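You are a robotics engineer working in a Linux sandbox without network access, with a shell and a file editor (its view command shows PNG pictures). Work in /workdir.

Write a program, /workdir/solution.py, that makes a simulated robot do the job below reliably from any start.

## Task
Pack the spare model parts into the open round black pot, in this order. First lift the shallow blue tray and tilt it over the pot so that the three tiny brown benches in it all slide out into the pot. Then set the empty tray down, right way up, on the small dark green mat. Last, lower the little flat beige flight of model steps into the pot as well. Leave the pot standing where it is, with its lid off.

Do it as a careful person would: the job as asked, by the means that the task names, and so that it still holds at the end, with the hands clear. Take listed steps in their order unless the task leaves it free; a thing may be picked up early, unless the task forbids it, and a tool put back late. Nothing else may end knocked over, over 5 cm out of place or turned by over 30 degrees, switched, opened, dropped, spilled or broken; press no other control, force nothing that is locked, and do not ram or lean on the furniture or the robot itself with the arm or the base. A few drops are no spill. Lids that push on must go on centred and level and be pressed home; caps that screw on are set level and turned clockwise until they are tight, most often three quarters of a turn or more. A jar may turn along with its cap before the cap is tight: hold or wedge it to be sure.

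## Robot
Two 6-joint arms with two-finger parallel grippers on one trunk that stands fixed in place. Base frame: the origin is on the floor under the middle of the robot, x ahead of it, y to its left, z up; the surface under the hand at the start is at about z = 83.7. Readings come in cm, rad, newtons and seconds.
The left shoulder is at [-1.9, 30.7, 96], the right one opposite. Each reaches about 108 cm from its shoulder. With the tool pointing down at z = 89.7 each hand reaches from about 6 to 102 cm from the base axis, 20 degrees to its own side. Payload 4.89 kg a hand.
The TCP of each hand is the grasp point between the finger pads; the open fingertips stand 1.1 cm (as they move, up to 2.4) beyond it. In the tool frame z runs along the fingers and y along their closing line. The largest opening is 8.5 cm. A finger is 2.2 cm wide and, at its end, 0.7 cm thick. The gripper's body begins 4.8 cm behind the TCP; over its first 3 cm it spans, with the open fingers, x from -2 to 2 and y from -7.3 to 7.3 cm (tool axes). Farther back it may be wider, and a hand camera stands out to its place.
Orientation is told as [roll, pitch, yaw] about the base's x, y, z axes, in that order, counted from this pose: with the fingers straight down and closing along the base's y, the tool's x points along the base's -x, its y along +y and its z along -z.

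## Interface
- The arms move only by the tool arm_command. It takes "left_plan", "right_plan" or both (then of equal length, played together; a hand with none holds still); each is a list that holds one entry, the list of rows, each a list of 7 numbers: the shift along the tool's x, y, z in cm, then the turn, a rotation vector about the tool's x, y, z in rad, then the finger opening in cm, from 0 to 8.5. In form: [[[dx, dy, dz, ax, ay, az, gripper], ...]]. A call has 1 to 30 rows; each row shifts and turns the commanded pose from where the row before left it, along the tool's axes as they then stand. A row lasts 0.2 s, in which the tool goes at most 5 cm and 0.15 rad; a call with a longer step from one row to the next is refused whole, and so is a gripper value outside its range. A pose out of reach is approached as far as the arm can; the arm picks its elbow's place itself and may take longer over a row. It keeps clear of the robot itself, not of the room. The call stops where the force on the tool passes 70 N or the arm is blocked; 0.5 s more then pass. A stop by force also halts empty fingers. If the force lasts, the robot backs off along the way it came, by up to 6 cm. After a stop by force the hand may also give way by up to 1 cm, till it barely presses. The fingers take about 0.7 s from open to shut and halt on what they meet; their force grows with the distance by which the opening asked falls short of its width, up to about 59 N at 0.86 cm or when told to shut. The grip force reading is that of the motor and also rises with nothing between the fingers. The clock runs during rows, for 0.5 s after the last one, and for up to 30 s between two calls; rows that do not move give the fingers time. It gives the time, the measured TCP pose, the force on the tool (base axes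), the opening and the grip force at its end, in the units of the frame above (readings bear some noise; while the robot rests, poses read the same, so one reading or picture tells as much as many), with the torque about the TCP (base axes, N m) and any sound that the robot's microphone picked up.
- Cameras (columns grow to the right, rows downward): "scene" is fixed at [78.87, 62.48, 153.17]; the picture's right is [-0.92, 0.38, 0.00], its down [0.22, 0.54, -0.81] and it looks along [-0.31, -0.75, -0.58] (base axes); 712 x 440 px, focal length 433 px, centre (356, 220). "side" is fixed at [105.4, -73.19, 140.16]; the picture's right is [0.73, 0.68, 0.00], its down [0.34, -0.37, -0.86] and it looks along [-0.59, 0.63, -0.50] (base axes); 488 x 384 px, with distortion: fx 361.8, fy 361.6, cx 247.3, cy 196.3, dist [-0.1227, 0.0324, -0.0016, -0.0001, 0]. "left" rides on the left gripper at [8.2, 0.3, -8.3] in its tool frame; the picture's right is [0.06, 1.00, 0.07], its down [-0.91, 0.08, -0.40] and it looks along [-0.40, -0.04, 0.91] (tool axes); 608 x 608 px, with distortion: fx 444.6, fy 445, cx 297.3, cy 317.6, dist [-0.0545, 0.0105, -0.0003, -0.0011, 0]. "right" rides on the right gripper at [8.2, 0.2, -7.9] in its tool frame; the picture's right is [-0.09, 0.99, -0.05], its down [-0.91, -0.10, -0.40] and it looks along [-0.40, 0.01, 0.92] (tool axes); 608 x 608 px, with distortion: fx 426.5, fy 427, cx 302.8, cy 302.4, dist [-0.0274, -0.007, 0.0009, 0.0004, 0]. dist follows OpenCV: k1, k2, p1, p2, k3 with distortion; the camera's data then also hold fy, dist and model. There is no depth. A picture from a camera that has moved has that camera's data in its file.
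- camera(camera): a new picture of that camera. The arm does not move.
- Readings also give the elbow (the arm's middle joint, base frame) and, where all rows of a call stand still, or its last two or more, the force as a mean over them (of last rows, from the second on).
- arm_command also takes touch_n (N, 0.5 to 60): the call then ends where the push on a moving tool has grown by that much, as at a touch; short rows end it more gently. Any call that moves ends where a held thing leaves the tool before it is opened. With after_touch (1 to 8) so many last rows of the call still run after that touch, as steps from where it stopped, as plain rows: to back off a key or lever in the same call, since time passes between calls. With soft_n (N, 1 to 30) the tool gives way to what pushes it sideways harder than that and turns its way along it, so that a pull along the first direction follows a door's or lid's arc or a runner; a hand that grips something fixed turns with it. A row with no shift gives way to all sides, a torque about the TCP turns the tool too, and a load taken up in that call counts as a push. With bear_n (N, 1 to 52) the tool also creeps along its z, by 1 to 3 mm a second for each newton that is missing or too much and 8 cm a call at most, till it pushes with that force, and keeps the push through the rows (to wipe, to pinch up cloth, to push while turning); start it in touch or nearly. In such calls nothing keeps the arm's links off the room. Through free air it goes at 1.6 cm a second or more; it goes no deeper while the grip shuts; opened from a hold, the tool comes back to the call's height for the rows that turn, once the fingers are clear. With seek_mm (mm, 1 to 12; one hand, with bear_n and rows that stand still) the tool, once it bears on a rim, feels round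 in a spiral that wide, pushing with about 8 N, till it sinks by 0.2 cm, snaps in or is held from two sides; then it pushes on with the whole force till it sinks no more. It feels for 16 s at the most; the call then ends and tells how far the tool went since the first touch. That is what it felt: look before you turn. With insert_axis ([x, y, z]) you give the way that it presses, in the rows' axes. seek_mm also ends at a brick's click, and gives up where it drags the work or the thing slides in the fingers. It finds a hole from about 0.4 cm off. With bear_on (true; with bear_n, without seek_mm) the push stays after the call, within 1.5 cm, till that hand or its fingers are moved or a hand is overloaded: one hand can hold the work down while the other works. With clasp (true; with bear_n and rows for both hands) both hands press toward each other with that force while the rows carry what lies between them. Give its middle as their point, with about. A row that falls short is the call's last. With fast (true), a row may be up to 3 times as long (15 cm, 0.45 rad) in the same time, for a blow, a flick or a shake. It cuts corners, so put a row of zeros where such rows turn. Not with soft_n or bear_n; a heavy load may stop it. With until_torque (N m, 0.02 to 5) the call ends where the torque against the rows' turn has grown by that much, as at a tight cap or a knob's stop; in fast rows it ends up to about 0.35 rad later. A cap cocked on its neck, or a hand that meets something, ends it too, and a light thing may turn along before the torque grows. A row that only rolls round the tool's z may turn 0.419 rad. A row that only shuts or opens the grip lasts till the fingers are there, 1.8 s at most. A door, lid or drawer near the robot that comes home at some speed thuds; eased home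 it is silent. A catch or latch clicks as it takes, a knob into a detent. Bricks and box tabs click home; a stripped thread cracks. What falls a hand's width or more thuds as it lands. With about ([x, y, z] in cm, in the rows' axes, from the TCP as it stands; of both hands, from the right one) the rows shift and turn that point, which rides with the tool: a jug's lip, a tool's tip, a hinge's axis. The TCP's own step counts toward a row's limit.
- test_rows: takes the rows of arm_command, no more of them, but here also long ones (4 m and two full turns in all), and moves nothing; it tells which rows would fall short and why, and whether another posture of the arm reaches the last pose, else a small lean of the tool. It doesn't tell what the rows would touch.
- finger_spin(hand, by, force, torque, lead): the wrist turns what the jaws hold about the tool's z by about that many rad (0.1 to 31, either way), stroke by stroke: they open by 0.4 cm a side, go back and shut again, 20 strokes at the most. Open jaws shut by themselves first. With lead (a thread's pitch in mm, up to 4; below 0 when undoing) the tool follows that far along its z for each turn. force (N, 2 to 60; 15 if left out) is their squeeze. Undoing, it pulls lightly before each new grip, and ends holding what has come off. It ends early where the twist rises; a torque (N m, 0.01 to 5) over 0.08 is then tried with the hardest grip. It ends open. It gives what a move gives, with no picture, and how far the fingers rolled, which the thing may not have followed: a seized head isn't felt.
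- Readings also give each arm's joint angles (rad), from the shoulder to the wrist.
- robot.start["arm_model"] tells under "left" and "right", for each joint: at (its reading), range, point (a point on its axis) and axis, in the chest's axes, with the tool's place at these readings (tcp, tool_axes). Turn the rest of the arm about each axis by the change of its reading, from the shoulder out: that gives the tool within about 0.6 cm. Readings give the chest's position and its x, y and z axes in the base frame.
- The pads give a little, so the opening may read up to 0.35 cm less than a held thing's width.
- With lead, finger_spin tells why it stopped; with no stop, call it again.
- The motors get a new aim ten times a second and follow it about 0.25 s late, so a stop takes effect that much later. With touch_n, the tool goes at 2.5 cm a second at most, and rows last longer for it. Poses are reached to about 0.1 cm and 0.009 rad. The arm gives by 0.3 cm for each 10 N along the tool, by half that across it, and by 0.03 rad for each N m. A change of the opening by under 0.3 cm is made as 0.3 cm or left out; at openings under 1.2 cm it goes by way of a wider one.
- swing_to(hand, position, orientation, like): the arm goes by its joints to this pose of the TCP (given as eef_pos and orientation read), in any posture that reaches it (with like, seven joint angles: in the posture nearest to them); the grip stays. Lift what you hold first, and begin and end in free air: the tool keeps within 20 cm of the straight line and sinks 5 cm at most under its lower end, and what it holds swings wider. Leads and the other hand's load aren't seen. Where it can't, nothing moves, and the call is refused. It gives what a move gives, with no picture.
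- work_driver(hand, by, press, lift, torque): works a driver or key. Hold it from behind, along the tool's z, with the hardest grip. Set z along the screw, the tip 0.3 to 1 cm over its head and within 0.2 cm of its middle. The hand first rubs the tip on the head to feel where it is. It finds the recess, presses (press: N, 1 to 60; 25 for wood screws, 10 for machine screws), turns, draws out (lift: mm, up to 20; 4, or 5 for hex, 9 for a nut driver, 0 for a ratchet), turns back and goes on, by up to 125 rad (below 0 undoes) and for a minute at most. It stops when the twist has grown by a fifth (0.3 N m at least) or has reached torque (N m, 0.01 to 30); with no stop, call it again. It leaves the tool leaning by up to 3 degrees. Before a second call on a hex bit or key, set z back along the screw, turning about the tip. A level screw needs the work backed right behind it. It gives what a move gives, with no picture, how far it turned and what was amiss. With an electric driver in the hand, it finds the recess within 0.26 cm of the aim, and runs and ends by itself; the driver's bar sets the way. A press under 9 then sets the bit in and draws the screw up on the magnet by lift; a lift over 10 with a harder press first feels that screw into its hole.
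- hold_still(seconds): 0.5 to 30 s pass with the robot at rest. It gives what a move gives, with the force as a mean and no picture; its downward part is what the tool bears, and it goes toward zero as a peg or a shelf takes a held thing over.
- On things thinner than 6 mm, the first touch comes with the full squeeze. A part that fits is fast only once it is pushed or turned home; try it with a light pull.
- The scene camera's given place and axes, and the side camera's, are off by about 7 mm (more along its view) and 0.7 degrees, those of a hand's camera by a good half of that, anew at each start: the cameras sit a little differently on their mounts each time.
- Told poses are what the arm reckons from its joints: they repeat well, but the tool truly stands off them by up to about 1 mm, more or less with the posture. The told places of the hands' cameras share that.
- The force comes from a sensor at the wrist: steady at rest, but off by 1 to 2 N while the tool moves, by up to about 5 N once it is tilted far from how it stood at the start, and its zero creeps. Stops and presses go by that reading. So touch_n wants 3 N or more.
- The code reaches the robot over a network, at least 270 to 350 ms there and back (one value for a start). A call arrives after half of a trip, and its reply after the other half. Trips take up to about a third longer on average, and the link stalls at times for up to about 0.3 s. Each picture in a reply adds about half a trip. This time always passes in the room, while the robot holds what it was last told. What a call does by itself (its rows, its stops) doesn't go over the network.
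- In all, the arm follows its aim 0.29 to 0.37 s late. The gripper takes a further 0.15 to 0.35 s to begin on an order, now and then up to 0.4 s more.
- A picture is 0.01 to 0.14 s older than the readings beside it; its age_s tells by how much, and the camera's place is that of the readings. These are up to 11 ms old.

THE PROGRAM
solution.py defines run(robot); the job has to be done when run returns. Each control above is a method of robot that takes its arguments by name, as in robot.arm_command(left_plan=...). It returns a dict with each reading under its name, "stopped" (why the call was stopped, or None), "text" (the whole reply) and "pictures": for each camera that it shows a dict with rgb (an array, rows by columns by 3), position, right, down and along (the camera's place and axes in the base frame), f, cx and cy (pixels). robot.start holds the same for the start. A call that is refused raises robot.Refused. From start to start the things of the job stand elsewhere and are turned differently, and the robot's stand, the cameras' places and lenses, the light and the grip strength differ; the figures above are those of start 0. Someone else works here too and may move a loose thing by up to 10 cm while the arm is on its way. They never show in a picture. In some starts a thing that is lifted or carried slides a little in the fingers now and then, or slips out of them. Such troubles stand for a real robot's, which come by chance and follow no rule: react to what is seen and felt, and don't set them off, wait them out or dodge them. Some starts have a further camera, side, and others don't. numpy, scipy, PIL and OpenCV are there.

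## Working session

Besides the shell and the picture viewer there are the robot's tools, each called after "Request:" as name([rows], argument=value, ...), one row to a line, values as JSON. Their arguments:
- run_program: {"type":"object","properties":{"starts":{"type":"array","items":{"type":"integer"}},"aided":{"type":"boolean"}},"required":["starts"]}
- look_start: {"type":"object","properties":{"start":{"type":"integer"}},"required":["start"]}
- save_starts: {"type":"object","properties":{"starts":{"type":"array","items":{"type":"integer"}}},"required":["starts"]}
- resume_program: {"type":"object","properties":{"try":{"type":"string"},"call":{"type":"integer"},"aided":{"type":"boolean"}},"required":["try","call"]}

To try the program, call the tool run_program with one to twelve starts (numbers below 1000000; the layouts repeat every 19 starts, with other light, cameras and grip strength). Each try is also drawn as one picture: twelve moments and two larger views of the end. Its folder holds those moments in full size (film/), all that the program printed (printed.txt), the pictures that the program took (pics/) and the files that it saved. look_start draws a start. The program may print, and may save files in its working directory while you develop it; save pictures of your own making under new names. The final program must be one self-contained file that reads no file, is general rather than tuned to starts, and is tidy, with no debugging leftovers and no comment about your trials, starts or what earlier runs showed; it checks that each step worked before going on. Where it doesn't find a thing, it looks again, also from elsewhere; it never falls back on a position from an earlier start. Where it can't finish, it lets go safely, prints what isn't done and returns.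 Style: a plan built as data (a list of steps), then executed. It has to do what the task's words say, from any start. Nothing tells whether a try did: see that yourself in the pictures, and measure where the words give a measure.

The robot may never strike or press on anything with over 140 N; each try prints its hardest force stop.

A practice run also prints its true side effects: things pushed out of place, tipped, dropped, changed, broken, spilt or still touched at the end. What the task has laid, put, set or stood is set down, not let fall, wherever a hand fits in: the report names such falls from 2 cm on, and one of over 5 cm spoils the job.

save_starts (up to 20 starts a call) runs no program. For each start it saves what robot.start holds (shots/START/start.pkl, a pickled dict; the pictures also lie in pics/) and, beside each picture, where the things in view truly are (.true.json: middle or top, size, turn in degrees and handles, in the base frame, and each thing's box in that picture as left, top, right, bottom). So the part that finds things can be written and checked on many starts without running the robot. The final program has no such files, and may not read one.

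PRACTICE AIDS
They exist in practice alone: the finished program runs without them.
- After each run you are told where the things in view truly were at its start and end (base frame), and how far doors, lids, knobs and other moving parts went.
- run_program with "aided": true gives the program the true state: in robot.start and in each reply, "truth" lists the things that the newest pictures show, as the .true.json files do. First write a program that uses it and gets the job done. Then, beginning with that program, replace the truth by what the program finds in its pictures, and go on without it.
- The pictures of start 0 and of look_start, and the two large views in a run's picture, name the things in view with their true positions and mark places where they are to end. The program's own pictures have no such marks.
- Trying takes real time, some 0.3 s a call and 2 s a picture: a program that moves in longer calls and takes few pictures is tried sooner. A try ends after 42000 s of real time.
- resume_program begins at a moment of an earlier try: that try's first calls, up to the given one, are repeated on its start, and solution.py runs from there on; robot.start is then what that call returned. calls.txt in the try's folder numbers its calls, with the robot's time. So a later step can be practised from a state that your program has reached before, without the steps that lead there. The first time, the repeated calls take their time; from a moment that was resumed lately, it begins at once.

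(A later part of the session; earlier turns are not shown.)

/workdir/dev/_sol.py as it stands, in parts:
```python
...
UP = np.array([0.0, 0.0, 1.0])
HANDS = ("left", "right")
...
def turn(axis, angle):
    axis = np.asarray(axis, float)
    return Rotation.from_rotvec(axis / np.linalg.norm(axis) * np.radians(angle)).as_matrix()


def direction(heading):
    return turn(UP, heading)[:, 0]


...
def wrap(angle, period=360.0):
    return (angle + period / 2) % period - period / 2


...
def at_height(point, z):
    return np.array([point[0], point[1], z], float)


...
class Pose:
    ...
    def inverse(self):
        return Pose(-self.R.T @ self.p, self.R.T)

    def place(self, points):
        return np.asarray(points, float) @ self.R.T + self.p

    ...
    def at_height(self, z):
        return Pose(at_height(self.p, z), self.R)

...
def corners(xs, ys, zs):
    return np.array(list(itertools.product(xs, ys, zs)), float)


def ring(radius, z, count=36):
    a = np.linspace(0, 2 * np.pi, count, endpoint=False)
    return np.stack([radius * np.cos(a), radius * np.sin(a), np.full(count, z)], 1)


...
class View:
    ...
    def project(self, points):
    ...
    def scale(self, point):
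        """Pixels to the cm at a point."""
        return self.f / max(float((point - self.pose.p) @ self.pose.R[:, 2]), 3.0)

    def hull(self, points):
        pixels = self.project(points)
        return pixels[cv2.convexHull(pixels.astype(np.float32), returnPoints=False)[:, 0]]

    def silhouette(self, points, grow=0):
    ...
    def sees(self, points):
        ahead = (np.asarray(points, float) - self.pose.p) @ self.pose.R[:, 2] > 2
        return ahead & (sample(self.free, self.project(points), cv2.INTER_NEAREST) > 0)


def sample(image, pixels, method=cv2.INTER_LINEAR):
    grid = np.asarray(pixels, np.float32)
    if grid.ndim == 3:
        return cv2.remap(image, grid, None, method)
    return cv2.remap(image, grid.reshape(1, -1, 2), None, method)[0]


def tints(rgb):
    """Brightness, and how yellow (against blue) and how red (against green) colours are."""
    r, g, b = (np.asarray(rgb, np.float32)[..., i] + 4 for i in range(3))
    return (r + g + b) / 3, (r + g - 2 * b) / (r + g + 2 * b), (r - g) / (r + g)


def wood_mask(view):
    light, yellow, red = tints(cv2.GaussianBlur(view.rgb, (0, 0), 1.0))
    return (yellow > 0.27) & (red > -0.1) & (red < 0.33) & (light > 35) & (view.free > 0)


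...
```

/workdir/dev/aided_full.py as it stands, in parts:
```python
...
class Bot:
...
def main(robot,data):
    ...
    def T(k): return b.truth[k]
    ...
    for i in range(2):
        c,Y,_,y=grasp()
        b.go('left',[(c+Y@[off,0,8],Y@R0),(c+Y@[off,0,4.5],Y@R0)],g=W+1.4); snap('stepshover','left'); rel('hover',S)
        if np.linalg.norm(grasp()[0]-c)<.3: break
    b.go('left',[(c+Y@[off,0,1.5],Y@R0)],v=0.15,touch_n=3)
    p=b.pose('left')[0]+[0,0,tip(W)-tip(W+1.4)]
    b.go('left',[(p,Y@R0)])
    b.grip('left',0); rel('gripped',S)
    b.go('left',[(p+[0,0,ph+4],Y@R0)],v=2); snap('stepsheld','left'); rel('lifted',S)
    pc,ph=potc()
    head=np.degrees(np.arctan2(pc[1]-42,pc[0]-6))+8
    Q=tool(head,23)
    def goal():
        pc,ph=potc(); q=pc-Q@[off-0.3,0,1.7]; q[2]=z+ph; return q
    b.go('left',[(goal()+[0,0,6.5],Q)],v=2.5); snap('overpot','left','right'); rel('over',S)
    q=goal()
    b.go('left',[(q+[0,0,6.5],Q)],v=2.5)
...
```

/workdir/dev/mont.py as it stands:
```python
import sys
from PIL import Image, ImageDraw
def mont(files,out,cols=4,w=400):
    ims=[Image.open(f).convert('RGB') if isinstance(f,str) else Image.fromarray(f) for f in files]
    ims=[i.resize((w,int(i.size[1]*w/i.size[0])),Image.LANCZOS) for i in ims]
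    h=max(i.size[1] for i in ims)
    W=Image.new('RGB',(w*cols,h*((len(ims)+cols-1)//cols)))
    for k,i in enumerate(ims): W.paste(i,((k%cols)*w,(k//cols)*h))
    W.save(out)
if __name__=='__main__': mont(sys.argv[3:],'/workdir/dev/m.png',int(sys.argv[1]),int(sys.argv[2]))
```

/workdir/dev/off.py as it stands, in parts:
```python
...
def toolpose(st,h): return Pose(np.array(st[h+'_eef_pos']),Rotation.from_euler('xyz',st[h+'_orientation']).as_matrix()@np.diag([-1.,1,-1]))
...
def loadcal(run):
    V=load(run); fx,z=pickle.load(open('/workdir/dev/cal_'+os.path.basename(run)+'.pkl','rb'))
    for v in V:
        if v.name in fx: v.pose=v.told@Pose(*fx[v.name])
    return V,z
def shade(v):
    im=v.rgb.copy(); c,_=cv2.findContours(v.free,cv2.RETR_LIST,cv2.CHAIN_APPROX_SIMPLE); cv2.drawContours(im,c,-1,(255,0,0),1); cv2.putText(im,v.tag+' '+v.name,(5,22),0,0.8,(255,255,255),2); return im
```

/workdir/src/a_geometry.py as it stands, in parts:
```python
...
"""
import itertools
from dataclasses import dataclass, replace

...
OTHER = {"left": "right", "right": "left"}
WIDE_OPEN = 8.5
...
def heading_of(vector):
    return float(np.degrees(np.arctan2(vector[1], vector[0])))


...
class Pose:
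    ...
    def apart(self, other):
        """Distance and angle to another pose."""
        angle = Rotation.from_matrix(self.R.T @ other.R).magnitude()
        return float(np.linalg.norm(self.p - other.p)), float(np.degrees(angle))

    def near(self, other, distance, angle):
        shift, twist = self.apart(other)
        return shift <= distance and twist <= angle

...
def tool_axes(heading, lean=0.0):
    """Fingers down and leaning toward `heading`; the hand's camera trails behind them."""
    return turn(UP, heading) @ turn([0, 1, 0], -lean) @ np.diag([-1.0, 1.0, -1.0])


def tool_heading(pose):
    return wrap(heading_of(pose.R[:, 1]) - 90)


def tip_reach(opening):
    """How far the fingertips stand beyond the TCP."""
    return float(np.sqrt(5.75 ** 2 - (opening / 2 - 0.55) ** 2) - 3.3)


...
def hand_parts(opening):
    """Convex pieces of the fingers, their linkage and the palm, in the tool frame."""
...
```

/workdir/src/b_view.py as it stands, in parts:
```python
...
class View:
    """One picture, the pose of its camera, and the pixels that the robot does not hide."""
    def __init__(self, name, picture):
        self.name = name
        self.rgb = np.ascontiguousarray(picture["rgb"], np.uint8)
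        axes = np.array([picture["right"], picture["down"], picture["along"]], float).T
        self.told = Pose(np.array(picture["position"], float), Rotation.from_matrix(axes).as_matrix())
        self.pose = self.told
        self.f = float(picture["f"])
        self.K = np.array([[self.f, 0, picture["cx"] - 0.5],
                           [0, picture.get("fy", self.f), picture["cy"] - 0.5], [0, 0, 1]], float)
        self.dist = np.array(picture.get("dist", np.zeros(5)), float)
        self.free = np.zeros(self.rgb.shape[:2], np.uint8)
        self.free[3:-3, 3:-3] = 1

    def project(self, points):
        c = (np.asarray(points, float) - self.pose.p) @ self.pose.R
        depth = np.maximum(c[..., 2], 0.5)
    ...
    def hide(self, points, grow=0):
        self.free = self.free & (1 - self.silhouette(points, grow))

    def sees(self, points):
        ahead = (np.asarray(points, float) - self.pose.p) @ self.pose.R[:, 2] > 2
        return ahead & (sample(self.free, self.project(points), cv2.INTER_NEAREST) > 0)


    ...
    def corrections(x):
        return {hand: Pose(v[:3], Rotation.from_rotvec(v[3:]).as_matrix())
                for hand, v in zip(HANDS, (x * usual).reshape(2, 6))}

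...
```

View /workdir/dev/m.png

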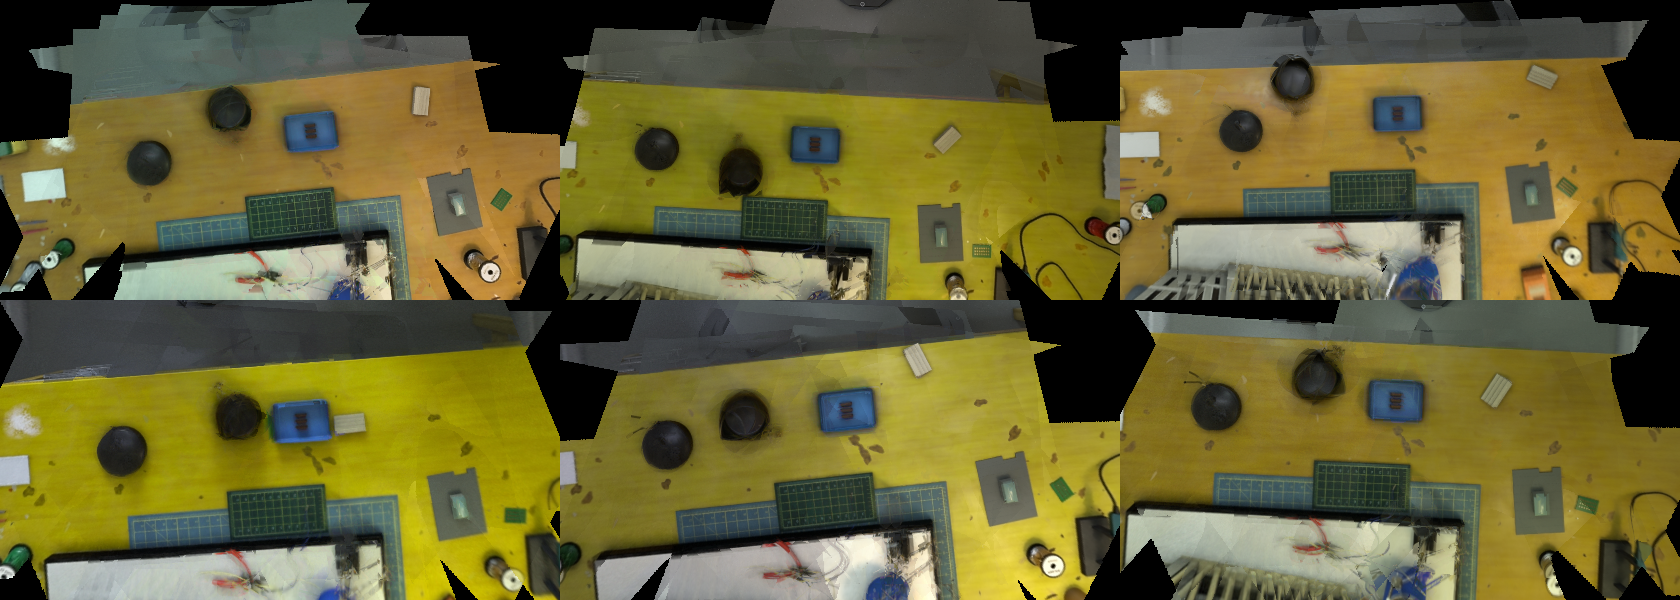

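```bash
cd /workdir; cat > src/c_things.py <<'E'
# -------------------------------------------------------------------------------------- things

def grey_gains(views):
    """Channel gains that take a camera's colour cast out, judged by the greyish parts of its pictures."""
    pixels = np.vstack([view.rgb[::4, ::4][view.free[::4, ::4] > 0] for view in views]).astype(np.float32)
    light, yellow, red = tints(pixels)
    grey = pixels[(np.abs(yellow) < 0.15) & (np.abs(red) < 0.12) & (light > 30) & (light < 235)]
    if len(grey) < 200:
        return np.ones(3, np.float32)
    return 1 / np.median(grey / grey.mean(1, keepdims=True), axis=0)


def ramp(value, zero, one):
    return np.clip((value - zero) / (one - zero), 0, 1)


def colour_maps(view, gains):
    """For each colour of interest, how much each pixel looks like it (0 to 1)."""
    rgb = cv2.GaussianBlur(view.rgb.astype(np.float32), (0, 0), 1.0) * gains
    light, yellow, red = tints(rgb)
    chroma = (rgb[..., 0] + rgb[..., 1]) / 2 - rgb[..., 2]
    wood = wood_mask(view)
    wood_light, wood_chroma = (np.median(light[wood]), np.median(chroma[wood])) if wood.sum() > 3000 else (105, 100)
    light = light / wood_light
    blue = ramp((rgb[..., 2] - rgb[..., 1]) / (rgb[..., 2] + rgb[..., 1] + 8), 0.06, 0.11) * ramp(yellow, -0.07, -0.12)
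    green = ramp(red, -0.025, -0.06)
    maps = {
        "blue": blue * ramp(light, 0.2, 0.3),
        "black": ramp(chroma / wood_chroma, 0.42, 0.24) * ramp(light, 0.9, 0.6) * (1 - blue) * ramp(red, -0.1, -0.05),
        "green": green * ramp(yellow, -0.075, -0.035) * ramp(yellow, 0.4, 0.3) * ramp(light, 1.15, 0.8)
        * ramp(light, 0.17, 0.25),
        "beige": ramp(yellow, 0.015, 0.05) * ramp(yellow, 0.29, 0.21) * ramp(red, 0.0, 0.018) * ramp(red, 0.12, 0.085)
        * ramp(light, 0.45, 0.65),
        "brown": ramp(red, 0.08, 0.15) * ramp(light, 0.75, 0.55) * ramp(yellow - red, 0.2, 0.1),
        "wood": wood,
    }
    return {name: image.astype(np.float32) for name, image in maps.items()}


def revolved(*profile):
    return np.vstack([ring(radius, z, 48) for radius, z in profile])


def rounded_box(radius, aspect, *profile):
    """Outline of a box with rounded corners; the profile lists (inset, height)."""
    a = np.radians(np.concatenate([np.linspace(q, q + 90, 6) for q in (0, 90, 180, 270)]))
    sx, sy = np.repeat([1, -1, -1, 1], 6), np.repeat([1, 1, -1, -1], 6)
    return np.vstack([np.stack([sx * (0.5 - radius) + (radius - inset) * np.cos(a),
                                sy * (0.5 - radius * aspect) + (radius - inset) * aspect * np.sin(a),
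                                np.full(len(a), z)], 1) for inset, z in profile])


def extruded(*section):
    return np.array([(x, y, z) for x in (-0.5, 0.5) for y, z in section])


@dataclass(frozen=True, eq=False)
class Kind:
    """A colour, a convex shape within a unit box, and the rough size from which measuring starts."""
    name: str
    colour: str
    size: tuple
    shape: np.ndarray
    symmetry: int


TRAY = Kind("tray", "blue", (13.2, 9.1, 2.55),
            rounded_box(0.07, 1.45, (0.025, 0), (0.003, 0.15), (0, 0.95), (0.008, 1)), 180)
POT = Kind("pot", "black", (11.2, 11.2, 6.8),
           revolved((0.42, 0), (0.48, 0.17), (0.5, 0.4), (0.49, 0.6), (0.447, 1)), 0)
LID = Kind("lid", "black", (11.2, 11.2, 3.4), revolved((0.5, 0), (0.5, 0.45), (0.35, 0.85), (0.15, 1)), 0)
MAT = Kind("mat", "green", (23.3, 11.5, 0.4), corners((-0.5, 0.5), (-0.5, 0.5), (0.5, 1)), 180)
STEPS = Kind("steps", "beige", (7.1, 4.05, 1.2),
             extruded((-0.5, 0), (-0.5, 1), (-0.2, 1), (0.5, 0.25), (0.5, 0)), 360)
STEPS_ON_BACK = Kind("steps", "beige", (7.1, 1.2, 4.05),
                     extruded((-0.5, 0), (-0.5, 1), (-0.25, 1), (0.5, 0.3), (0.5, 0)), 360)


@dataclass(frozen=True, eq=False)
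class Thing:
    """`pose` is the middle of its underside. `support` is the share of its visible outline that the
    pictures bear out, `fill` the share of its inside that has its colour, `seen` how much is in view."""
    kind: Kind
    pose: Pose
    size: np.ndarray
    support: float = 0.0
    fill: float = 0.0
    seen: float = 0.0

    def points(self, unit=None):
        return self.pose.place((self.kind.shape if unit is None else unit) * self.size)

    @property
    def middle(self):
        return self.pose.place([0, 0, self.size[2] / 2])

    @property
    def top(self):
        return self.pose.place([0, 0, self.size[2]])

    @property
    def score(self):
        return self.support * self.fill * min(1.0, self.seen / 0.4)

    @property
    def sure(self):
        return self.support > 0.5 and self.fill > 0.55 and self.seen > 0.25


def outline_edges(thing, view, reach, count=100):
    """Walk round the thing's outline and look sideways, `reach` cm far, for the edge of its colour.

    Gives the unit points walked that are in view, their normals, the edges' pixels and their strengths.
    """
    shape, pixels = thing.kind.shape, view.project(thing.points())
    order = cv2.convexHull(pixels.astype(np.float32), returnPoints=False)[:, 0]
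    a, b = order, np.roll(order, -1)
    sides = pixels[b] - pixels[a]
    lengths = np.maximum(np.linalg.norm(sides, axis=1), 1e-6)
    ends = np.cumsum(lengths)
    walked = (np.arange(count) + 0.5) * ends[-1] / count
    side = np.searchsorted(ends, walked)
    share = 1 - (ends[side] - walked) / lengths[side]
    unit = shape[a[side]] + share[:, None] * (shape[b[side]] - shape[a[side]])
    normals = (sides[:, ::-1] * [1, -1] / lengths[:, None])[side]
    start = view.project(thing.points(unit))

    guard = 3
    span = int(np.clip(reach * view.scale(thing.middle), 3, 80))
    offsets = np.arange(-span - guard, span + guard + 1)
    grid = start[:, None] + offsets[:, None] * normals[:, None]
    free = sample(view.free, grid, cv2.INTER_NEAREST)
    inside = sample(view.maps[thing.kind.colour], grid)
    slope = np.linalg.norm(np.gradient(sample(view.smooth, grid), axis=1), axis=2)[:, guard:-guard]
    response = slope * inside[:, :-2 * guard] * (1 - 0.8 * inside[:, 2 * guard:])
    response *= free[:, :-2 * guard] * free[:, 2 * guard:]
    offsets = offsets[guard:-guard]
    peak = (np.sqrt(response) * np.exp(-0.4 * (offsets / span) ** 2))[:, 1:-1].argmax(1) + 1
    before, at, after = (slope[np.arange(count), peak + i] for i in (-1, 0, 1))
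    fine = np.clip((after - before) / np.maximum(2 * (2 * at - before - after), 1e-3), -1, 1)
    edges = start + (offsets[peak] + fine)[:, None] * normals
    shown = view.sees(thing.points(unit)) & (free[:, span] > 0) & (free[:, span + 2 * guard] > 0)
    return unit[shown], normals[shown], edges[shown], response[np.arange(count), peak][shown]


EDGE_STRENGTH = 2.5
RESTING = (3, 3, 0, 0, 0, 20, 0, 0, 0)
UNMEASURED = (3, 3, 0, 0, 0, 20, 0.1, 0.1, 0.06)
PINCHED = (1.0, 0.05, 1.0, 1.0, 8.0, 1.0, 0, 0, 0)


def judged(thing, views):
    """The thing with its support, fill and seen as these views give them."""
    hits, fills = [np.zeros(0)], [np.zeros(0)]
    core = thing.middle + 0.85 * (thing.points() - thing.middle)
    for view in views:
        unit, normals, edges, strength = outline_edges(thing, view, 0.25)
        miss = np.abs(np.sum((view.project(thing.points(unit)) - edges) * normals, 1))
        hits.append((strength > EDGE_STRENGTH) & (miss < 1.2 + 0.1 * view.scale(thing.middle)))
        fills.append(view.maps[thing.kind.colour][(view.silhouette(core) & view.free) > 0])
    hits, fills = np.concatenate(hits), np.concatenate(fills)
    return replace(thing, support=hits.sum() / max(len(hits), 1), fill=fills.sum() / max(len(fills), 1),
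                   seen=len(hits) / 100)


def fit(thing, views, freedom, frame=None, reaches=(1.4, 0.8, 0.4, 0.25)):
    """Move and size a thing until its outline lies on the edges in the views.

    `freedom` gives how far it may be expected to shift along and turn about the axes of `frame`
    (its own if left out), and by what share its length, width and height may differ.
    """
    first, frame = thing, frame or thing.pose
    freedom = np.array(freedom, float)
    if not thing.kind.symmetry:
        freedom[[5, 7]] = 0
    free = freedom > 0

    def varied(x):
        v = np.zeros(9)
        v[free] = x * freedom[free]
        if not first.kind.symmetry:
            v[7] = v[6]
        v[8] += (v[6] + v[7]) / 2
        change = Pose(v[:3], Rotation.from_rotvec(np.radians(v[3:6])).as_matrix())
        return replace(first, pose=frame @ change @ frame.inverse() @ first.pose, size=first.size * np.exp(v[6:]))

    def misses(x, found):
        moved, out = varied(x), [0.03 * x]
        for view, unit, normals, edges, weight in found:
            out.append(weight * np.sum((view.project(moved.points(unit)) - edges) * normals, 1))
        return np.concatenate(out)

    x = np.zeros(free.sum())
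    views = [view for view in views if view.sees(thing.points()).any() or view.sees(thing.middle[None])[0]]
    for reach in reaches:
        found = []
        for view in views:
            unit, normals, edges, strength = outline_edges(thing, view, reach)
            weight = np.sqrt(ramp(strength, 1.5, 10)) / min(view.scale(thing.middle), 25)
            found.append((view, unit, normals, edges, weight))
        x = least_squares(misses, x, args=(found,), loss="cauchy", f_scale=reach / 4, max_nfev=12).x
        thing = varied(x)
    return judged(thing, views)


class Chart:
    """A level plane as the views show it, cell by cell."""
    CELL = 0.35

    def __init__(self, centre, extent):
        x, y = (centre[i] + np.arange(-extent[i], extent[i], self.CELL) for i in range(2))
        self.points = np.stack(np.broadcast_arrays(x[:, None], y[None, :], centre[2]), -1)

    def of(self, colour, views):
        """The mean of a colour over the views, and where any of them sees the plane."""
        total, count = np.zeros((2, *self.points.shape[:2]), np.float32)
        for view in views:
            shown = view.sees(self.points)
            total += shown * sample(view.maps[colour], view.project(self.points))
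            count += shown
        return total / np.maximum(count, 1), count > 0


def candidates(kind, size, views, centre, extent, most):
    """Poses on the plane through `centre` at which a patch of the thing's colour and size stands out."""
    chart = Chart(centre + UP * size[2] / 2, extent)
    colour, _ = chart.of(kind.colour, views)
    cells = int((np.hypot(size[0], size[1]) / 2 + 3) / Chart.CELL)
    x, y = np.mgrid[-cells:cells + 1, -cells:cells + 1] * Chart.CELL
    yaws = np.arange(-90, 90, 7.5) if kind.symmetry else np.zeros(1)
    scores = []
    for yaw in yaws:
        c, s, _ = direction(yaw)
        if kind.symmetry:
            outside = np.maximum(np.abs(c * x + s * y) - size[0] / 2, np.abs(c * y - s * x) - size[1] / 2)
        else:
            outside = np.hypot(x, y) - size[0] / 2
        core, band = outside < -0.04 * size[1], (outside > 0.04 * size[0] + 0.1 * size[2]) & (outside < 2)
        scores.append(cv2.filter2D(colour, -1, (core / core.sum() - band / band.sum()).astype(np.float32)))
    score, best_yaw = np.max(scores, 0), yaws[np.argmax(scores, 0)]
    poses = []
    while len(poses) < most and score.max() > 0.25:
        cell = np.unravel_index(score.argmax(), score.shape)
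        poses.append(Pose(at_height(chart.points[cell], centre[2]), turn(UP, best_yaw[cell])))
        score[np.linalg.norm(chart.points - chart.points[cell], axis=2) < 0.7 * size[0]] = 0
    return poses


def search(kind, views, centre, extent, size=None, most=3):
    """Everything that passes for this kind round `centre`, best first; its size is measured unless given."""
    guess = np.array(kind.size if size is None else size, float)
    found = []
    for pose in candidates(kind, guess, views, centre, extent, most):
        ways = [pose @ Pose(np.zeros(3), turn(UP, yaw)) for yaw in range(0, max(kind.symmetry, 1), 180)]
        fits = [fit(Thing(kind, way, guess), views, UNMEASURED if size is None else RESTING) for way in ways]
        found.append(max(fits, key=lambda thing: thing.score))
    found = [thing for thing in found if thing.sure and np.abs(np.log(thing.size / guess))[:2].max() < 0.22]
    return sorted(found, key=lambda thing: -thing.score)


E
cd dev; cat >> off.py <<'E'
def prep(run):
    V,z=loadcal(run); V=[v for v in V if v.name in HANDS]
    S=[v for v in V if v.tag in('survey','start')]
    G={h:grey_gains([v for v in S if v.name==h]) for h in HANDS}
    for v in V: v.maps=colour_maps(v,G[v.name]); v.smooth=cv2.GaussianBlur(v.rgb.astype(np.float32),(0,0),0.8)
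    return V,S,z
NAMES={'tray':'parts tray','pot':'airbrush cleaning pot','lid':'cleaning pot lid','mat':'small craft mat','steps':'model entrance steps'}
def tru(T,name):
    t=T[NAMES[name]]; c=np.array(t['centre']); s=np.array(t['size'])
    if name=='pot': c=c+turn(UP,t['yaw'])@[0,(s[1]-s[0])/2,0]; s[1]=s[0]
    return c,s,t['yaw']
def err(th,T):
    c,s,y=tru(T,th.kind.name)
    return '%s d%s yaw %.1f ds%s sup %.2f fill %.2f seen %.1f'%(th.kind.name,(th.middle-c)[:2],wrap(th.pose.yaw-y,th.kind.symmetry) if th.kind.symmetry else 0,th.size-s,th.support,th.fill,th.seen)
def draw(v,things,crop=None):
    im=shade(v); k=1
    if crop is not None:
        c=v.project(crop.middle); r=crop.size[0]*.8*v.scale(crop.middle); k=300/r
        A=np.array([[k,0,300-k*c[0]],[0,k,300-k*c[1]]]); im=cv2.warpAffine(im,A,(600,600),flags=cv2.INTER_CUBIC)
    else: A=np.array([[1.,0,0],[0,1,0]])
    for t in things:
        cv2.polylines(im,[np.round((v.hull(t.points())@A[:,:2].T+A[:,2])*8).astype(np.int32)],True,(255,0,255),1,cv2.LINE_AA,3)
    return im
E
cat > t_find.py <<'E'
from off import *
for run in sorted(glob.glob('/workdir/runs/005*'))[:5]:
    V,S,z=prep(run); print(run); T=S[-1].truth
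    for kind in (TRAY,POT,LID,MAT,STEPS):
        t=time.time(); F=search(kind,S,np.array([66,0,z]),(40,72))
        for f in F[:2]: print('  ',err(f,T),'%.1fs'%(time.time()-t))
        if not F: print('   NO',kind.name)
E
python3 t_find.py
```

```text
/workdir/runs/005_start1
   tray d[-0.1  -0.12] yaw 0.3 ds[-0.22  0.06  0.07] sup 0.96 fill 0.92 seen 8.2 0.3s
   pot d[-0.07  0.06] yaw 0.0 ds[-0.21 -0.21 -0.  ] sup 0.88 fill 0.94 seen 5.1 0.3s
   pot d[ 13.33 -19.13] yaw 0.0 ds[ 0.22  0.22 -4.34] sup 0.85 fill 0.97 seen 5.4 0.3s
   lid d[0.86 0.2 ] yaw 0.0 ds[-0.25 -1.95 -5.07] sup 0.95 fill 0.97 seen 5.4 0.2s
   lid d[-12.62  19.38] yaw 0.0 ds[-0.67 -2.37  2.63] sup 0.66 fill 0.93 seen 5.1 0.2s
   mat d[-0.41  0.06] yaw 0.3 ds[ 0.03 -0.63  0.14] sup 0.96 fill 0.84 seen 6.3 0.3s
   steps d[-0.11  0.07] yaw 179.6 ds[-0.06  0.    0.09] sup 0.98 fill 1.00 seen 4.4 0.5s
   steps d[30.25 12.  ] yaw -72.9 ds[ 0.    0.03 -0.94] sup 0.62 fill 0.98 seen 1.4 0.5s
/workdir/runs/005_start11
   tray d[-0.02  0.02] yaw 0.0 ds[-0.1  -0.01  0.02] sup 0.91 fill 0.89 seen 8.4 0.3s
   pot d[-0.02  0.  ] yaw 0.0 ds[-0.07 -0.07 -0.12] sup 0.92 fill 0.99 seen 6.8 0.3s
   pot d[ -4.6  -20.75] yaw 0.0 ds[ 0.32  0.32 -4.34] sup 0.86 fill 0.98 seen 4.7 0.3s
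   lid d[ 0.68 -0.07] yaw 0.0 ds[-0.15 -1.85 -4.95] sup 0.98 fill 0.98 seen 4.8 0.3s
   lid d[ 5.39 20.7 ] yaw 0.0 ds[-0.58 -2.28  1.97] sup 0.55 fill 0.97 seen 6.5 0.3s
   mat d[ 0.16 -0.09] yaw -0.0 ds[0.03 0.52 0.1 ] sup 0.86 fill 0.92 seen 5.8 0.3s
   steps d[ 0.11 -0.01] yaw 179.8 ds[-0.15  0.01  0.19] sup 0.92 fill 1.00 seen 5.8 0.6s
/workdir/runs/005_start2
   tray d[ 0.02 -0.3 ] yaw -0.4 ds[-0.54  0.01 -0.01] sup 0.91 fill 0.89 seen 7.3 0.4s
   pot d[ 12.39 -12.78] yaw 0.0 ds[ 0.08  0.08 -4.15] sup 0.88 fill 0.99 seen 4.9 0.2s
   pot d[-0.02  0.  ] yaw 0.0 ds[-0.09 -0.09 -0.02] sup 0.90 fill 0.90 seen 5.2 0.2s
   lid d[ 0.76 -0.04] yaw 0.0 ds[-0.16 -1.86 -4.85] sup 0.99 fill 0.99 seen 4.9 0.2s
   lid d[-11.63  12.75] yaw 0.0 ds[-0.35 -2.05  1.83] sup 0.66 fill 0.91 seen 5.2 0.2s
   mat d[ 0.24 -0.01] yaw -0.4 ds[0.01 0.48 0.11] sup 0.85 fill 0.85 seen 7.8 0.5s
   steps d[-0.1  -0.02] yaw -179.7 ds[-0.03 -0.05 -0.03] sup 1.00 fill 1.00 seen 4.5 0.5s
   steps d[43.48  6.63] yaw -23.5 ds[ 0.43  0.31 -0.48] sup 0.66 fill 0.73 seen 1.0 0.5s
/workdir/runs/005_start3
   tray d[-0.03 -0.04] yaw -0.5 ds[-0.11  0.02  0.14] sup 0.97 fill 0.92 seen 7.9 0.3s
   pot d[0.04 0.02] yaw 0.0 ds[-0.18 -0.18 -0.08] sup 0.95 fill 0.99 seen 6.7 0.3s
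   pot d[  8.56 -28.42] yaw 0.0 ds[ 0.29  0.29 -4.87] sup 0.87 fill 0.98 seen 5.6 0.3s
   lid d[ 0.95 -0.02] yaw 0.0 ds[-0.26 -2.16 -5.46] sup 0.98 fill 0.98 seen 5.6 0.3s
   lid d[-7.48 28.67] yaw 0.0 ds[-0.65 -2.55  0.69] sup 0.57 fill 0.99 seen 6.7 0.3s
   mat d[-0.26 -0.06] yaw -0.5 ds[-0.05 -0.69  0.22] sup 0.96 fill 0.87 seen 6.8 0.3s
   steps d[ 0.09 -0.08] yaw -179.9 ds[-0.03  0.01  0.05] sup 0.87 fill 0.99 seen 5.9 0.5s
   steps d[  0.12 -81.07] yaw -29.3 ds[-0.52  0.09  0.  ] sup 0.74 fill 0.68 seen 1.4 0.5s
/workdir/runs/005_start4
   tray d[-0.06 -0.05] yaw 0.2 ds[-0.18 -0.03  0.  ] sup 0.94 fill 0.91 seen 7.4 0.4s
   pot d[  7.29 -18.99] yaw 0.0 ds[ 0.45  0.45 -4.96] sup 0.86 fill 0.98 seen 5.2 0.2s
   pot d[-0.04 -0.05] yaw 0.0 ds[-0.09 -0.09 -0.09] sup 0.91 fill 0.92 seen 6.1 0.2s
   lid d[0.99 0.08] yaw 0.0 ds[-0.22 -2.22 -5.56] sup 0.96 fill 0.98 seen 5.3 0.2s
   lid d[ 24.36 107.53] yaw 0.0 ds[-1.02 -3.02 -9.11] sup 0.66 fill 0.96 seen 0.7 0.2s
   mat d[-0.36 -0.06] yaw 0.3 ds[ 0.04 -0.72  0.22] sup 0.94 fill 0.85 seen 7.6 0.6s
   steps d[-0.06 -0.1 ] yaw 179.6 ds[-0.12 -0.03  0.24] sup 0.95 fill 1.00 seen 5.4 0.5s
```

```bash
cd /workdir/dev; cat > t_draw.py <<'E'
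from off import *
import copy
def mapview(v,c):
    w=copy.copy(v); w.rgb=np.dstack([(v.maps[c]*255).astype(np.uint8)]*3); return w
ims=[]
V,S,z=prep('/workdir/runs/005_start2'); T=S[-1].truth
def true_thing(kind,T):
    c,s,y=tru(T,kind.name); return Thing(kind,Pose(at_height(c,z),turn(UP,y+180)),s)
g=lambda tag,name:[v for v in V if v.tag==tag and v.name==name]
row=[(TRAY,g('survey','left')[1]),(TRAY,g('survey','left')[3]),(TRAY,g('hover','left')[0]),(POT,g('hover','right')[0]),(POT,g('survey','right')[2]),(STEPS,g('stepshover','left')[0]),(MAT,g('survey','left')[1])]
A=[];B=[]
for k,v in row:
    t=true_thing(k,T); A.append(draw(v,[t],t)); B.append(draw(mapview(v,k.colour),[t],t))
mont(A+B,'m.png',7,280)
E
python3 t_draw.py
```

```text
(no output)
```

View /workdir/dev/m.png

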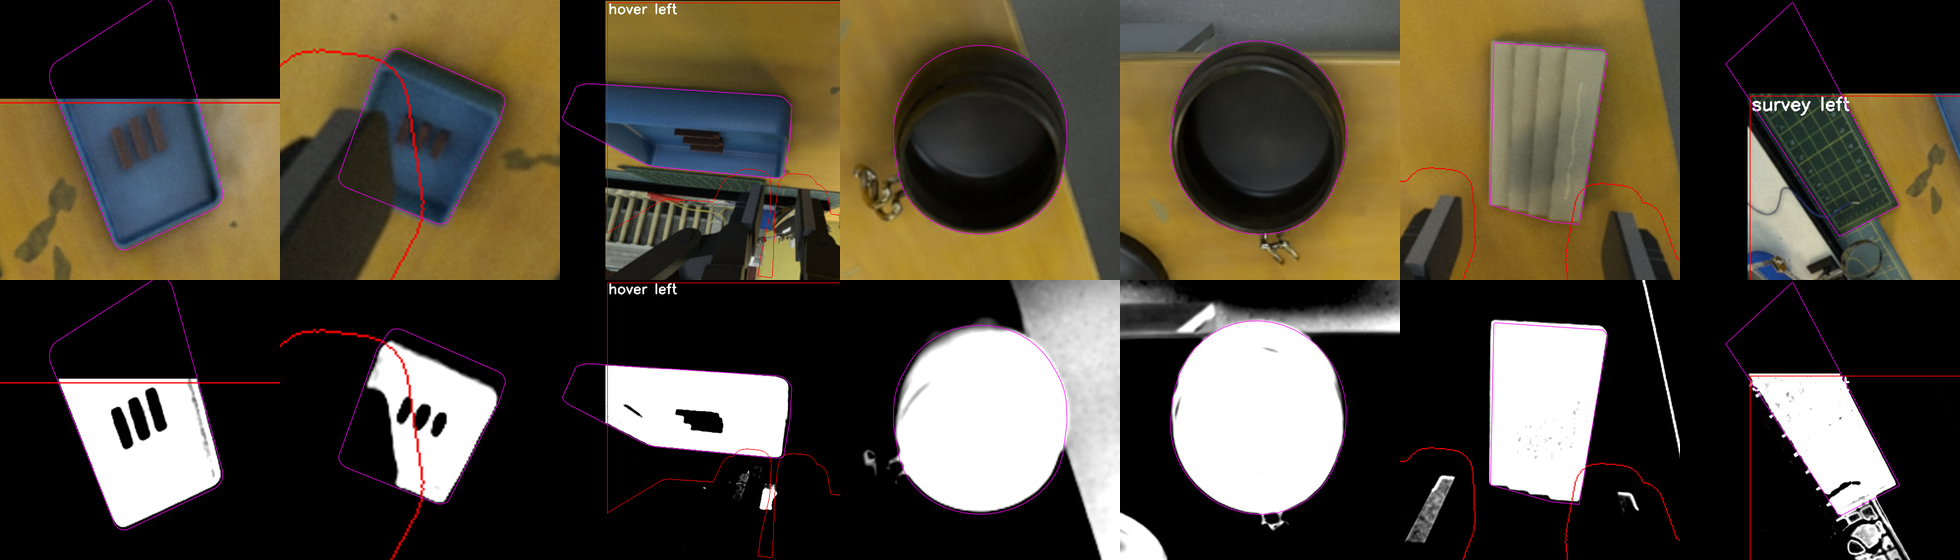

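```bash
cd /workdir; python3 - <<'E'
p='src/c_things.py'; s=open(p).read()
s=s.replace('''    wood_light, wood_chroma = (np.median(light[wood]), np.median(chroma[wood])) if wood.sum() > 3000 else (105, 100)
''','''    wood_light, wood_chroma, wood_yellow = 105, 100, 0.55
    if wood.sum() > 3000:
        wood_light, wood_chroma, wood_yellow = (np.median(image[wood]) for image in (light, chroma, yellow))
''')
s=s.replace('''        "wood": wood,
''','''        "wood": ramp(yellow / wood_yellow, 0.45, 0.65) * ramp(light, 0.28, 0.42) * ramp(red, -0.1, -0.06),
''')
s=s.replace('''    inside = sample(view.maps[thing.kind.colour], grid)
    slope = np.linalg.norm(np.gradient(sample(view.smooth, grid), axis=1), axis=2)[:, guard:-guard]
    response = slope * inside[:, :-2 * guard] * (1 - 0.8 * inside[:, 2 * guard:])
    response *= free[:, :-2 * guard] * free[:, 2 * guard:]
''','''    colour, wood = sample(view.maps[thing.kind.colour], grid), sample(view.maps["wood"], grid)
    inner, outer = np.s_[:, :-2 * guard], np.s_[:, 2 * guard:]
    slope = np.linalg.norm(np.gradient(sample(view.smooth, grid), axis=1), axis=2)[:, guard:-guard]
    colour_ends, wood_begins = colour[inner] * (1 - 0.8 * colour[outer]), (1 - wood[inner]) * wood[outer]
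    response = slope * np.maximum(0.6 * colour_ends, 1.4 * wood_begins) * free[inner] * free[outer]
''')
s=s.replace('''LID = Kind("lid", "black", (11.2, 11.2, 3.4), revolved((0.5, 0), (0.5, 0.45), (0.35, 0.85), (0.15, 1)), 0)''','''LID = Kind("lid", "black", (11.2, 11.2, 3.8), revolved((0.5, 0), (0.5, 0.45), (0.35, 0.85), (0.15, 1)), 0)''')
open(p,'w').write(s)
p='src/b_view.py'; s=open(p).read()
s=s.replace('''        self.free[3:-3, 3:-3] = 1
''','''        self.free[3:-3, 3:-3] = 1
        self.smooth = cv2.GaussianBlur(self.rgb.astype(np.float32), (0, 0), 0.8)
        self.maps = {}
''')
s=s.replace('''    def sees(self, points):''','''    def without(self, things):
        """The same view with these things hidden as well."""
        view = copy.copy(self)
        for thing in things:
            view.hide(thing.points(), min(4 + 0.3 * self.scale(thing.middle), 20))
        return view

    def sees(self, points):''')
open(p,'w').write(s)
p='src/a_geometry.py'; s=open(p).read()
s=s.replace("import itertools\n","import copy\nimport itertools\n")
open(p,'w').write(s)
E
cat > src/d_robot.py <<'E'
# --------------------------------------------------------------------------------------- robot

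class Setback(Exception):
    """A step did not go as it should; it may be tried again."""


class Slipped(Setback):
    """What the hand held is no longer in it."""


class Arm:
    """Kinematics of one arm, to tell beforehand what it reaches and where its links will be."""

    def __init__(self, model, chest):
        self.used = [i for i, axis in enumerate(model["axis"]) if np.linalg.norm(axis) > 0.5]
        self.at, self.range, axes, points = (np.array(model[key], float)[self.used]
                                             for key in ("at", "range", "axis", "point"))
        self.axes = axes / np.linalg.norm(axes, axis=1, keepdims=True) @ chest.R.T
        self.points = chest.place(points)
        axes = Rotation.from_matrix(np.array(model["tool_axes"], float).T).as_matrix()
        self.tool = chest @ Pose(np.array(model["tcp"], float), axes)

    def outward(self, point):
        """The heading in which the arm stretches to reach a point."""
        return heading_of(point - self.points[0])

    def forward(self, q):
        p, R, points, axes = np.zeros(3), np.eye(3), [], []
        for axis, point, angle in zip(self.axes, self.points, q - self.at):
            points.append(p + R @ point)
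            axes.append(R @ axis)
            R = R @ cv2.Rodrigues(axis * angle)[0]
            p = points[-1] - R @ point
        return Pose(p, R) @ self.tool, np.array(points), np.array(axes)

    def solve(self, pose, q):
        """Joint angles near `q` that give the pose with room to spare, or None."""
        for _ in range(40):
            tool, points, axes = self.forward(q)
            error = np.concatenate([(pose.p - tool.p) / 30, Rotation.from_matrix(pose.R @ tool.R.T).as_rotvec()])
            if np.abs(error).max() < 1e-3:
                within = np.all(q > self.range[:, 0] + 0.08) and np.all(q < self.range[:, 1] - 0.08)
                return q if within and q[2] > 0.25 and abs(np.sin(q[4])) > 0.25 else None
            J = np.vstack([np.cross(axes, tool.p - points).T / 30, axes.T])
            step = np.linalg.solve(J.T @ J + 1e-3 * np.eye(6), J.T @ error)
            q = q + step * min(1.0, 0.35 / np.abs(step).max())
        return None

    def follow(self, poses, q):
        """Joint angles for each of the poses in turn, or None if one is out of reach."""
        path = []
        for pose in poses:
            q = self.solve(pose, q)
            if q is None:
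                return None
            path.append(q)
        return path

    def limbs(self, q):
        """Forearm, wrist, hand and camera as (end, end, radius)."""
        tool, points, _ = self.forward(q)
        wrist, back, palm, stem, lens = tool.place([[0, 0, -24], [0, 0, -26], [0, 0, -10], [-2, 0, -11], [8, 0, -10]])
        return [(points[2], points[3], 5.5), (points[3], points[4], 5.5), (points[4], wrist, 5.5),
                (back, palm, 4.5), (stem, lens, 3.2)]

    def spheres(self, q):
        limbs = self.limbs(q) + [(*self.forward(q)[0].place([[0, -4, -2], [0, 4, -2]]), 4.0)]
        return np.array([[*(a + t * (b - a)), r] for a, b, r in limbs for t in np.linspace(0, 1, 5)])

    def wrist_height(self, q):
        """The lowest point of the wrist, which hangs under the hand when that is level."""
        return self.forward(q)[1][3:5, 2].min() - 5.0


def between(a, b, count):
    turning = Rotation.from_matrix(a.R.T @ b.R).as_rotvec()
    return [Pose(a.p + t * (b.p - a.p), a.R @ Rotation.from_rotvec(t * turning).as_matrix())
            for t in np.arange(1, count + 1) / count]


def subdivided(start, poses, stride, twist):
    steps = []
    for a, b in zip([start, *poses], poses):
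        distance, angle = a.apart(b)
        steps += between(a, b, max(1, int(np.ceil(max(distance / stride, angle / twist)))))
    return steps


class Rig:
    """The robot's controls, in terms of poses and views."""

    def __init__(self, robot):
        self.robot = robot
        self.reading = robot.start
        chest = Pose(np.array(robot.start["chest position"], float), np.array(robot.start["chest axes"], float).T)
        self.arms = {hand: Arm(robot.start["arm_model"][hand], chest) for hand in HANDS}
        self.opening = {hand: WIDE_OPEN for hand in HANDS}
        self.corrections, self.gains = {}, {}
        pictures = robot.start.get("pictures", {})
        self.first_views = [self.view(hand, pictures[hand]) if hand in pictures else self.look(hand) for hand in HANDS]
        self.mounts = {view.name: self.pose(view.name).inverse() @ view.told for view in self.first_views}

    def pose(self, hand):
        axes = Rotation.from_euler("xyz", self.reading[hand + "_orientation"]).as_matrix() @ tool_axes(0)
        return Pose(np.array(self.reading[hand + "_eef_pos"], float), axes)

    def joints(self, hand):
        return np.array(self.reading[hand + "_joint angles"], float)[self.arms[hand].used]

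    def gap(self, hand):
        return float(self.reading[hand + "_finger_gap"])

    def look(self, hand):
        return self.view(hand, self.robot.camera(camera=hand)["pictures"][hand])

    def view(self, name, picture):
        view = View(name, picture)
        for hand in HANDS:
            for part in hand_parts(self.gap(hand)):
                view.hide(self.pose(hand).place(part), 22 if hand == name else 8)
        ball = np.vstack([ring(np.sqrt(1 - z * z), z, 10) for z in (-0.95, -0.6, 0, 0.6, 0.95)])
        for a, b, radius in self.arms[OTHER[name]].limbs(self.joints(OTHER[name])):
            view.hide(np.vstack([a + radius * ball, b + radius * ball]), 4)
        return self.develop(view) if self.corrections else view

    def develop(self, view):
        view.pose = view.told @ self.corrections[view.name]
        view.maps = colour_maps(view, self.gains[view.name])
        return view

    def look_pose(self, hand, target, distance, heading, slant):
        """The pose from which the camera sees `target` clear of the fingers, `slant` off the vertical."""
        mount = self.mounts[hand]
        axes = tool_axes(heading, slant + 7 - np.degrees(np.arcsin(-mount.R[0, 2])))
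        sight = np.sin(np.radians(slant)) * direction(heading) - np.cos(np.radians(slant)) * UP
        return Pose(target - distance * sight - axes @ mount.p, axes)

    def route(self, hand, start, goal, height):
        """Up to `height`, across and down again, turning the way round that the wrist allows."""
        outward = self.arms[hand].outward
        first, last = (outward(pose.p) + wrap(tool_heading(pose) - outward(pose.p)) for pose in (start, goal))
        up, over = (pose.at_height(max(pose.p[2], height)) for pose in (start, goal))
        turned = Pose(over.p, turn(UP, first - last) @ over.R)
        across = [Pose(pose.p, turn(UP, (last - first) * (i + 1) / 4) @ pose.R)
                  for i, pose in enumerate(between(up, turned, 4))]
        return [up, *across, goal]

    def reaches(self, hand, poses):
        """The joint angles along the poses from where the hand is, or None."""
        return self.arms[hand].follow(poses, self.joints(hand))

    def clearance(self, hand, path, other_joints):
        """How near an arm comes to the other one on a path of joint angles."""
        other = self.arms[OTHER[hand]].spheres(other_joints)
        own = np.vstack([self.arms[hand].spheres(q) for q in path])
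        return float((np.linalg.norm(own[:, None, :3] - other[:, :3], axis=2) - own[:, 3:] - other[:, 3]).min())

    def command(self, rows, **options):
        try:
            self.reading = self.robot.arm_command(**{hand + "_plan": [plan] for hand, plan in rows.items()}, **options)
        except self.robot.Refused as refusal:
            raise Setback(f"a move was refused: {refusal}") from None
        stopped = self.reading["stopped"] or ""
        if "left the tool" in stopped:
            raise Slipped("it slipped out of the fingers")
        return stopped

    def rows(self, hand, steps):
        changes = [a.inverse() @ b for a, b in zip([self.pose(hand), *steps], steps)]
        return [[*map(float, c.p), *map(float, Rotation.from_matrix(c.R).as_rotvec()), self.opening[hand]]
                for c in changes]

    def move(self, hand, poses, stride=3.5, twist=7.5, opening=None, touch=None):
        """Go through the poses, `stride` cm and `twist` degrees a row. True if a touch of `touch` N ended it."""
        if opening is not None:
            self.opening[hand] = float(np.clip(opening, 0, WIDE_OPEN))
        rows = self.rows(hand, subdivided(self.pose(hand), poses, stride, twist))
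        for i in range(0, len(rows), 30):
            stopped = self.command({hand: rows[i:i + 30]}, **({"touch_n": touch} if touch else {}))
            if stopped and touch and "blocked" not in stopped:
                return True
            if stopped:
                raise Setback(stopped)
        if not self.pose(hand).near(poses[-1], 1.0, 3.5):
            raise Setback(f"the {hand} hand fell short of its goal")
        return False

    def move_both(self, goals):
        count = max(len(subdivided(self.pose(hand), [goal], 3.5, 7.5)) for hand, goal in goals.items())
        rows = {hand: self.rows(hand, between(self.pose(hand), goal, count)) for hand, goal in goals.items()}
        for i in range(0, count, 30):
            stopped = self.command({hand: plan[i:i + 30] for hand, plan in rows.items()})
            if stopped:
                raise Setback(stopped)

    def grip(self, hand, opening, rows=2):
        """Set the fingers with the hand at rest; gives the gap that they end at."""
        self.opening[hand] = float(np.clip(opening, 0, WIDE_OPEN))
        self.command({hand: [[0.0] * 6 + [self.opening[hand]]] * rows})
        return self.gap(hand)


E
cd dev; python3 - <<'E'
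s=open('off.py').read()
s=s.replace("; v.smooth=cv2.GaussianBlur(v.rgb.astype(np.float32),(0,0),0.8)","")
open('off.py','w').write(s)
E
cat > t_track.py <<'E'
from off import *
E={}
def rec(k,th,T,ds=False):
    c,s,y=tru(T,th.kind.name)
    E.setdefault(k,[]).append([*(th.middle-c),wrap(th.pose.yaw-y,180) if th.kind.symmetry and th.pose.tilt<30 else 0,*((th.size-s) if ds else [th.pose.tilt-T[NAMES[th.kind.name]]['tilt'],0,0]),th.support,th.fill,th.seen])
for run in sorted(glob.glob('/workdir/runs/005*')):
    V,S,z=prep(run); T=S[-1].truth; th={}
    g=lambda tag,name=None:[v for v in V if v.tag==tag and name in (None,v.name)]
    for kind in (TRAY,POT,MAT,STEPS):
        F=search(kind,S,np.array([66,0,z]),(40,72)); F=[f for f in F if f.size[2]>.6*kind.size[2]]
        th[kind.name]=F[0]; rec('survey '+kind.name,F[0],T,1)
    vs=g('tray','left'); tray=fit(th['tray'],vs,RESTING); rec('tray close',tray,vs[0].truth)
    vs=[v.without([th['pot']]) for v in g('hover')[:2]]; tray=fit(tray,vs,RESTING); rec('tray hover',tray,vs[0].truth)
    H=toolpose(g('gripped')[0].state,'left').inverse()@tray.pose
    for tag in ('lifted','tilt65','mat'):
        vs=g(tag); P=toolpose(vs[0].state,'left'); t=fit(replace(tray,pose=P@H),vs,PINCHED,P@Pose(np.array([0,0,1.5]),np.eye(3))); rec('held '+tag,t,vs[-1].truth)
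        vs=[v.without([t]) for v in vs]
        if tag=='mat': rec('mat '+tag,fit(th['mat'],vs,RESTING),vs[0].truth)
        else: rec('pot '+tag,fit(th['pot'],[v for v in vs if v.name=='right'],RESTING),vs[0].truth)
    vs=g('placed'); F=search(TRAY,vs,th['mat'].pose.p+UP*.4,(15,15),tray.size); rec('placed',F[0],vs[0].truth)
    vs=g('steps'); st=search(STEPS,vs,th['steps'].pose.p,(16,16),th['steps'].size)[0]; st=fit(st,vs,UNMEASURED[:8]+(0,)); rec('steps close',st,vs[0].truth,1)
    vs=g('stepshover')[-1:]; st=search(STEPS,vs,st.pose.p,(16,16),st.size)[0]; rec('steps hover',st,vs[0].truth)
    P=toolpose(vs[0].state,'left'); H=P.at_height(z+tip_reach(st.size[1])).inverse()@st.pose
    for tag in ('stepsheld','overpot'):
        if run.endswith('t1'): continue
        vs=g(tag); P=toolpose(vs[0].state,'left'); t=fit(replace(st,pose=P@H),vs[:1],PINCHED,P@Pose(np.array([0,0,1.5]),np.eye(3))); rec('held '+tag,t,vs[-1].truth)
        if tag=='overpot':
            vs=[v.without([t]) for v in vs]; rec('pot over L',fit(th['pot'],vs[:1],RESTING),vs[0].truth); rec('pot over LR',fit(th['pot'],vs,RESTING),vs[0].truth)
for k,a in E.items():
    a=np.array(a); print('%-14s mean'%k,a.mean(0)[:7],'max',np.abs(a).max(0)[:7],'min',a.min(0)[7:])
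E
python3 t_track.py
```

```text
Traceback (most recent call last):
  File "/workdir/dev/t_track.py", line 20, in <module>
    vs=g('placed'); F=search(TRAY,vs,th['mat'].pose.p+UP*.4,(15,15),tray.size); rec('placed',F[0],vs[0].truth)
                                                                                             ~^^^
IndexError: list index out of range
```

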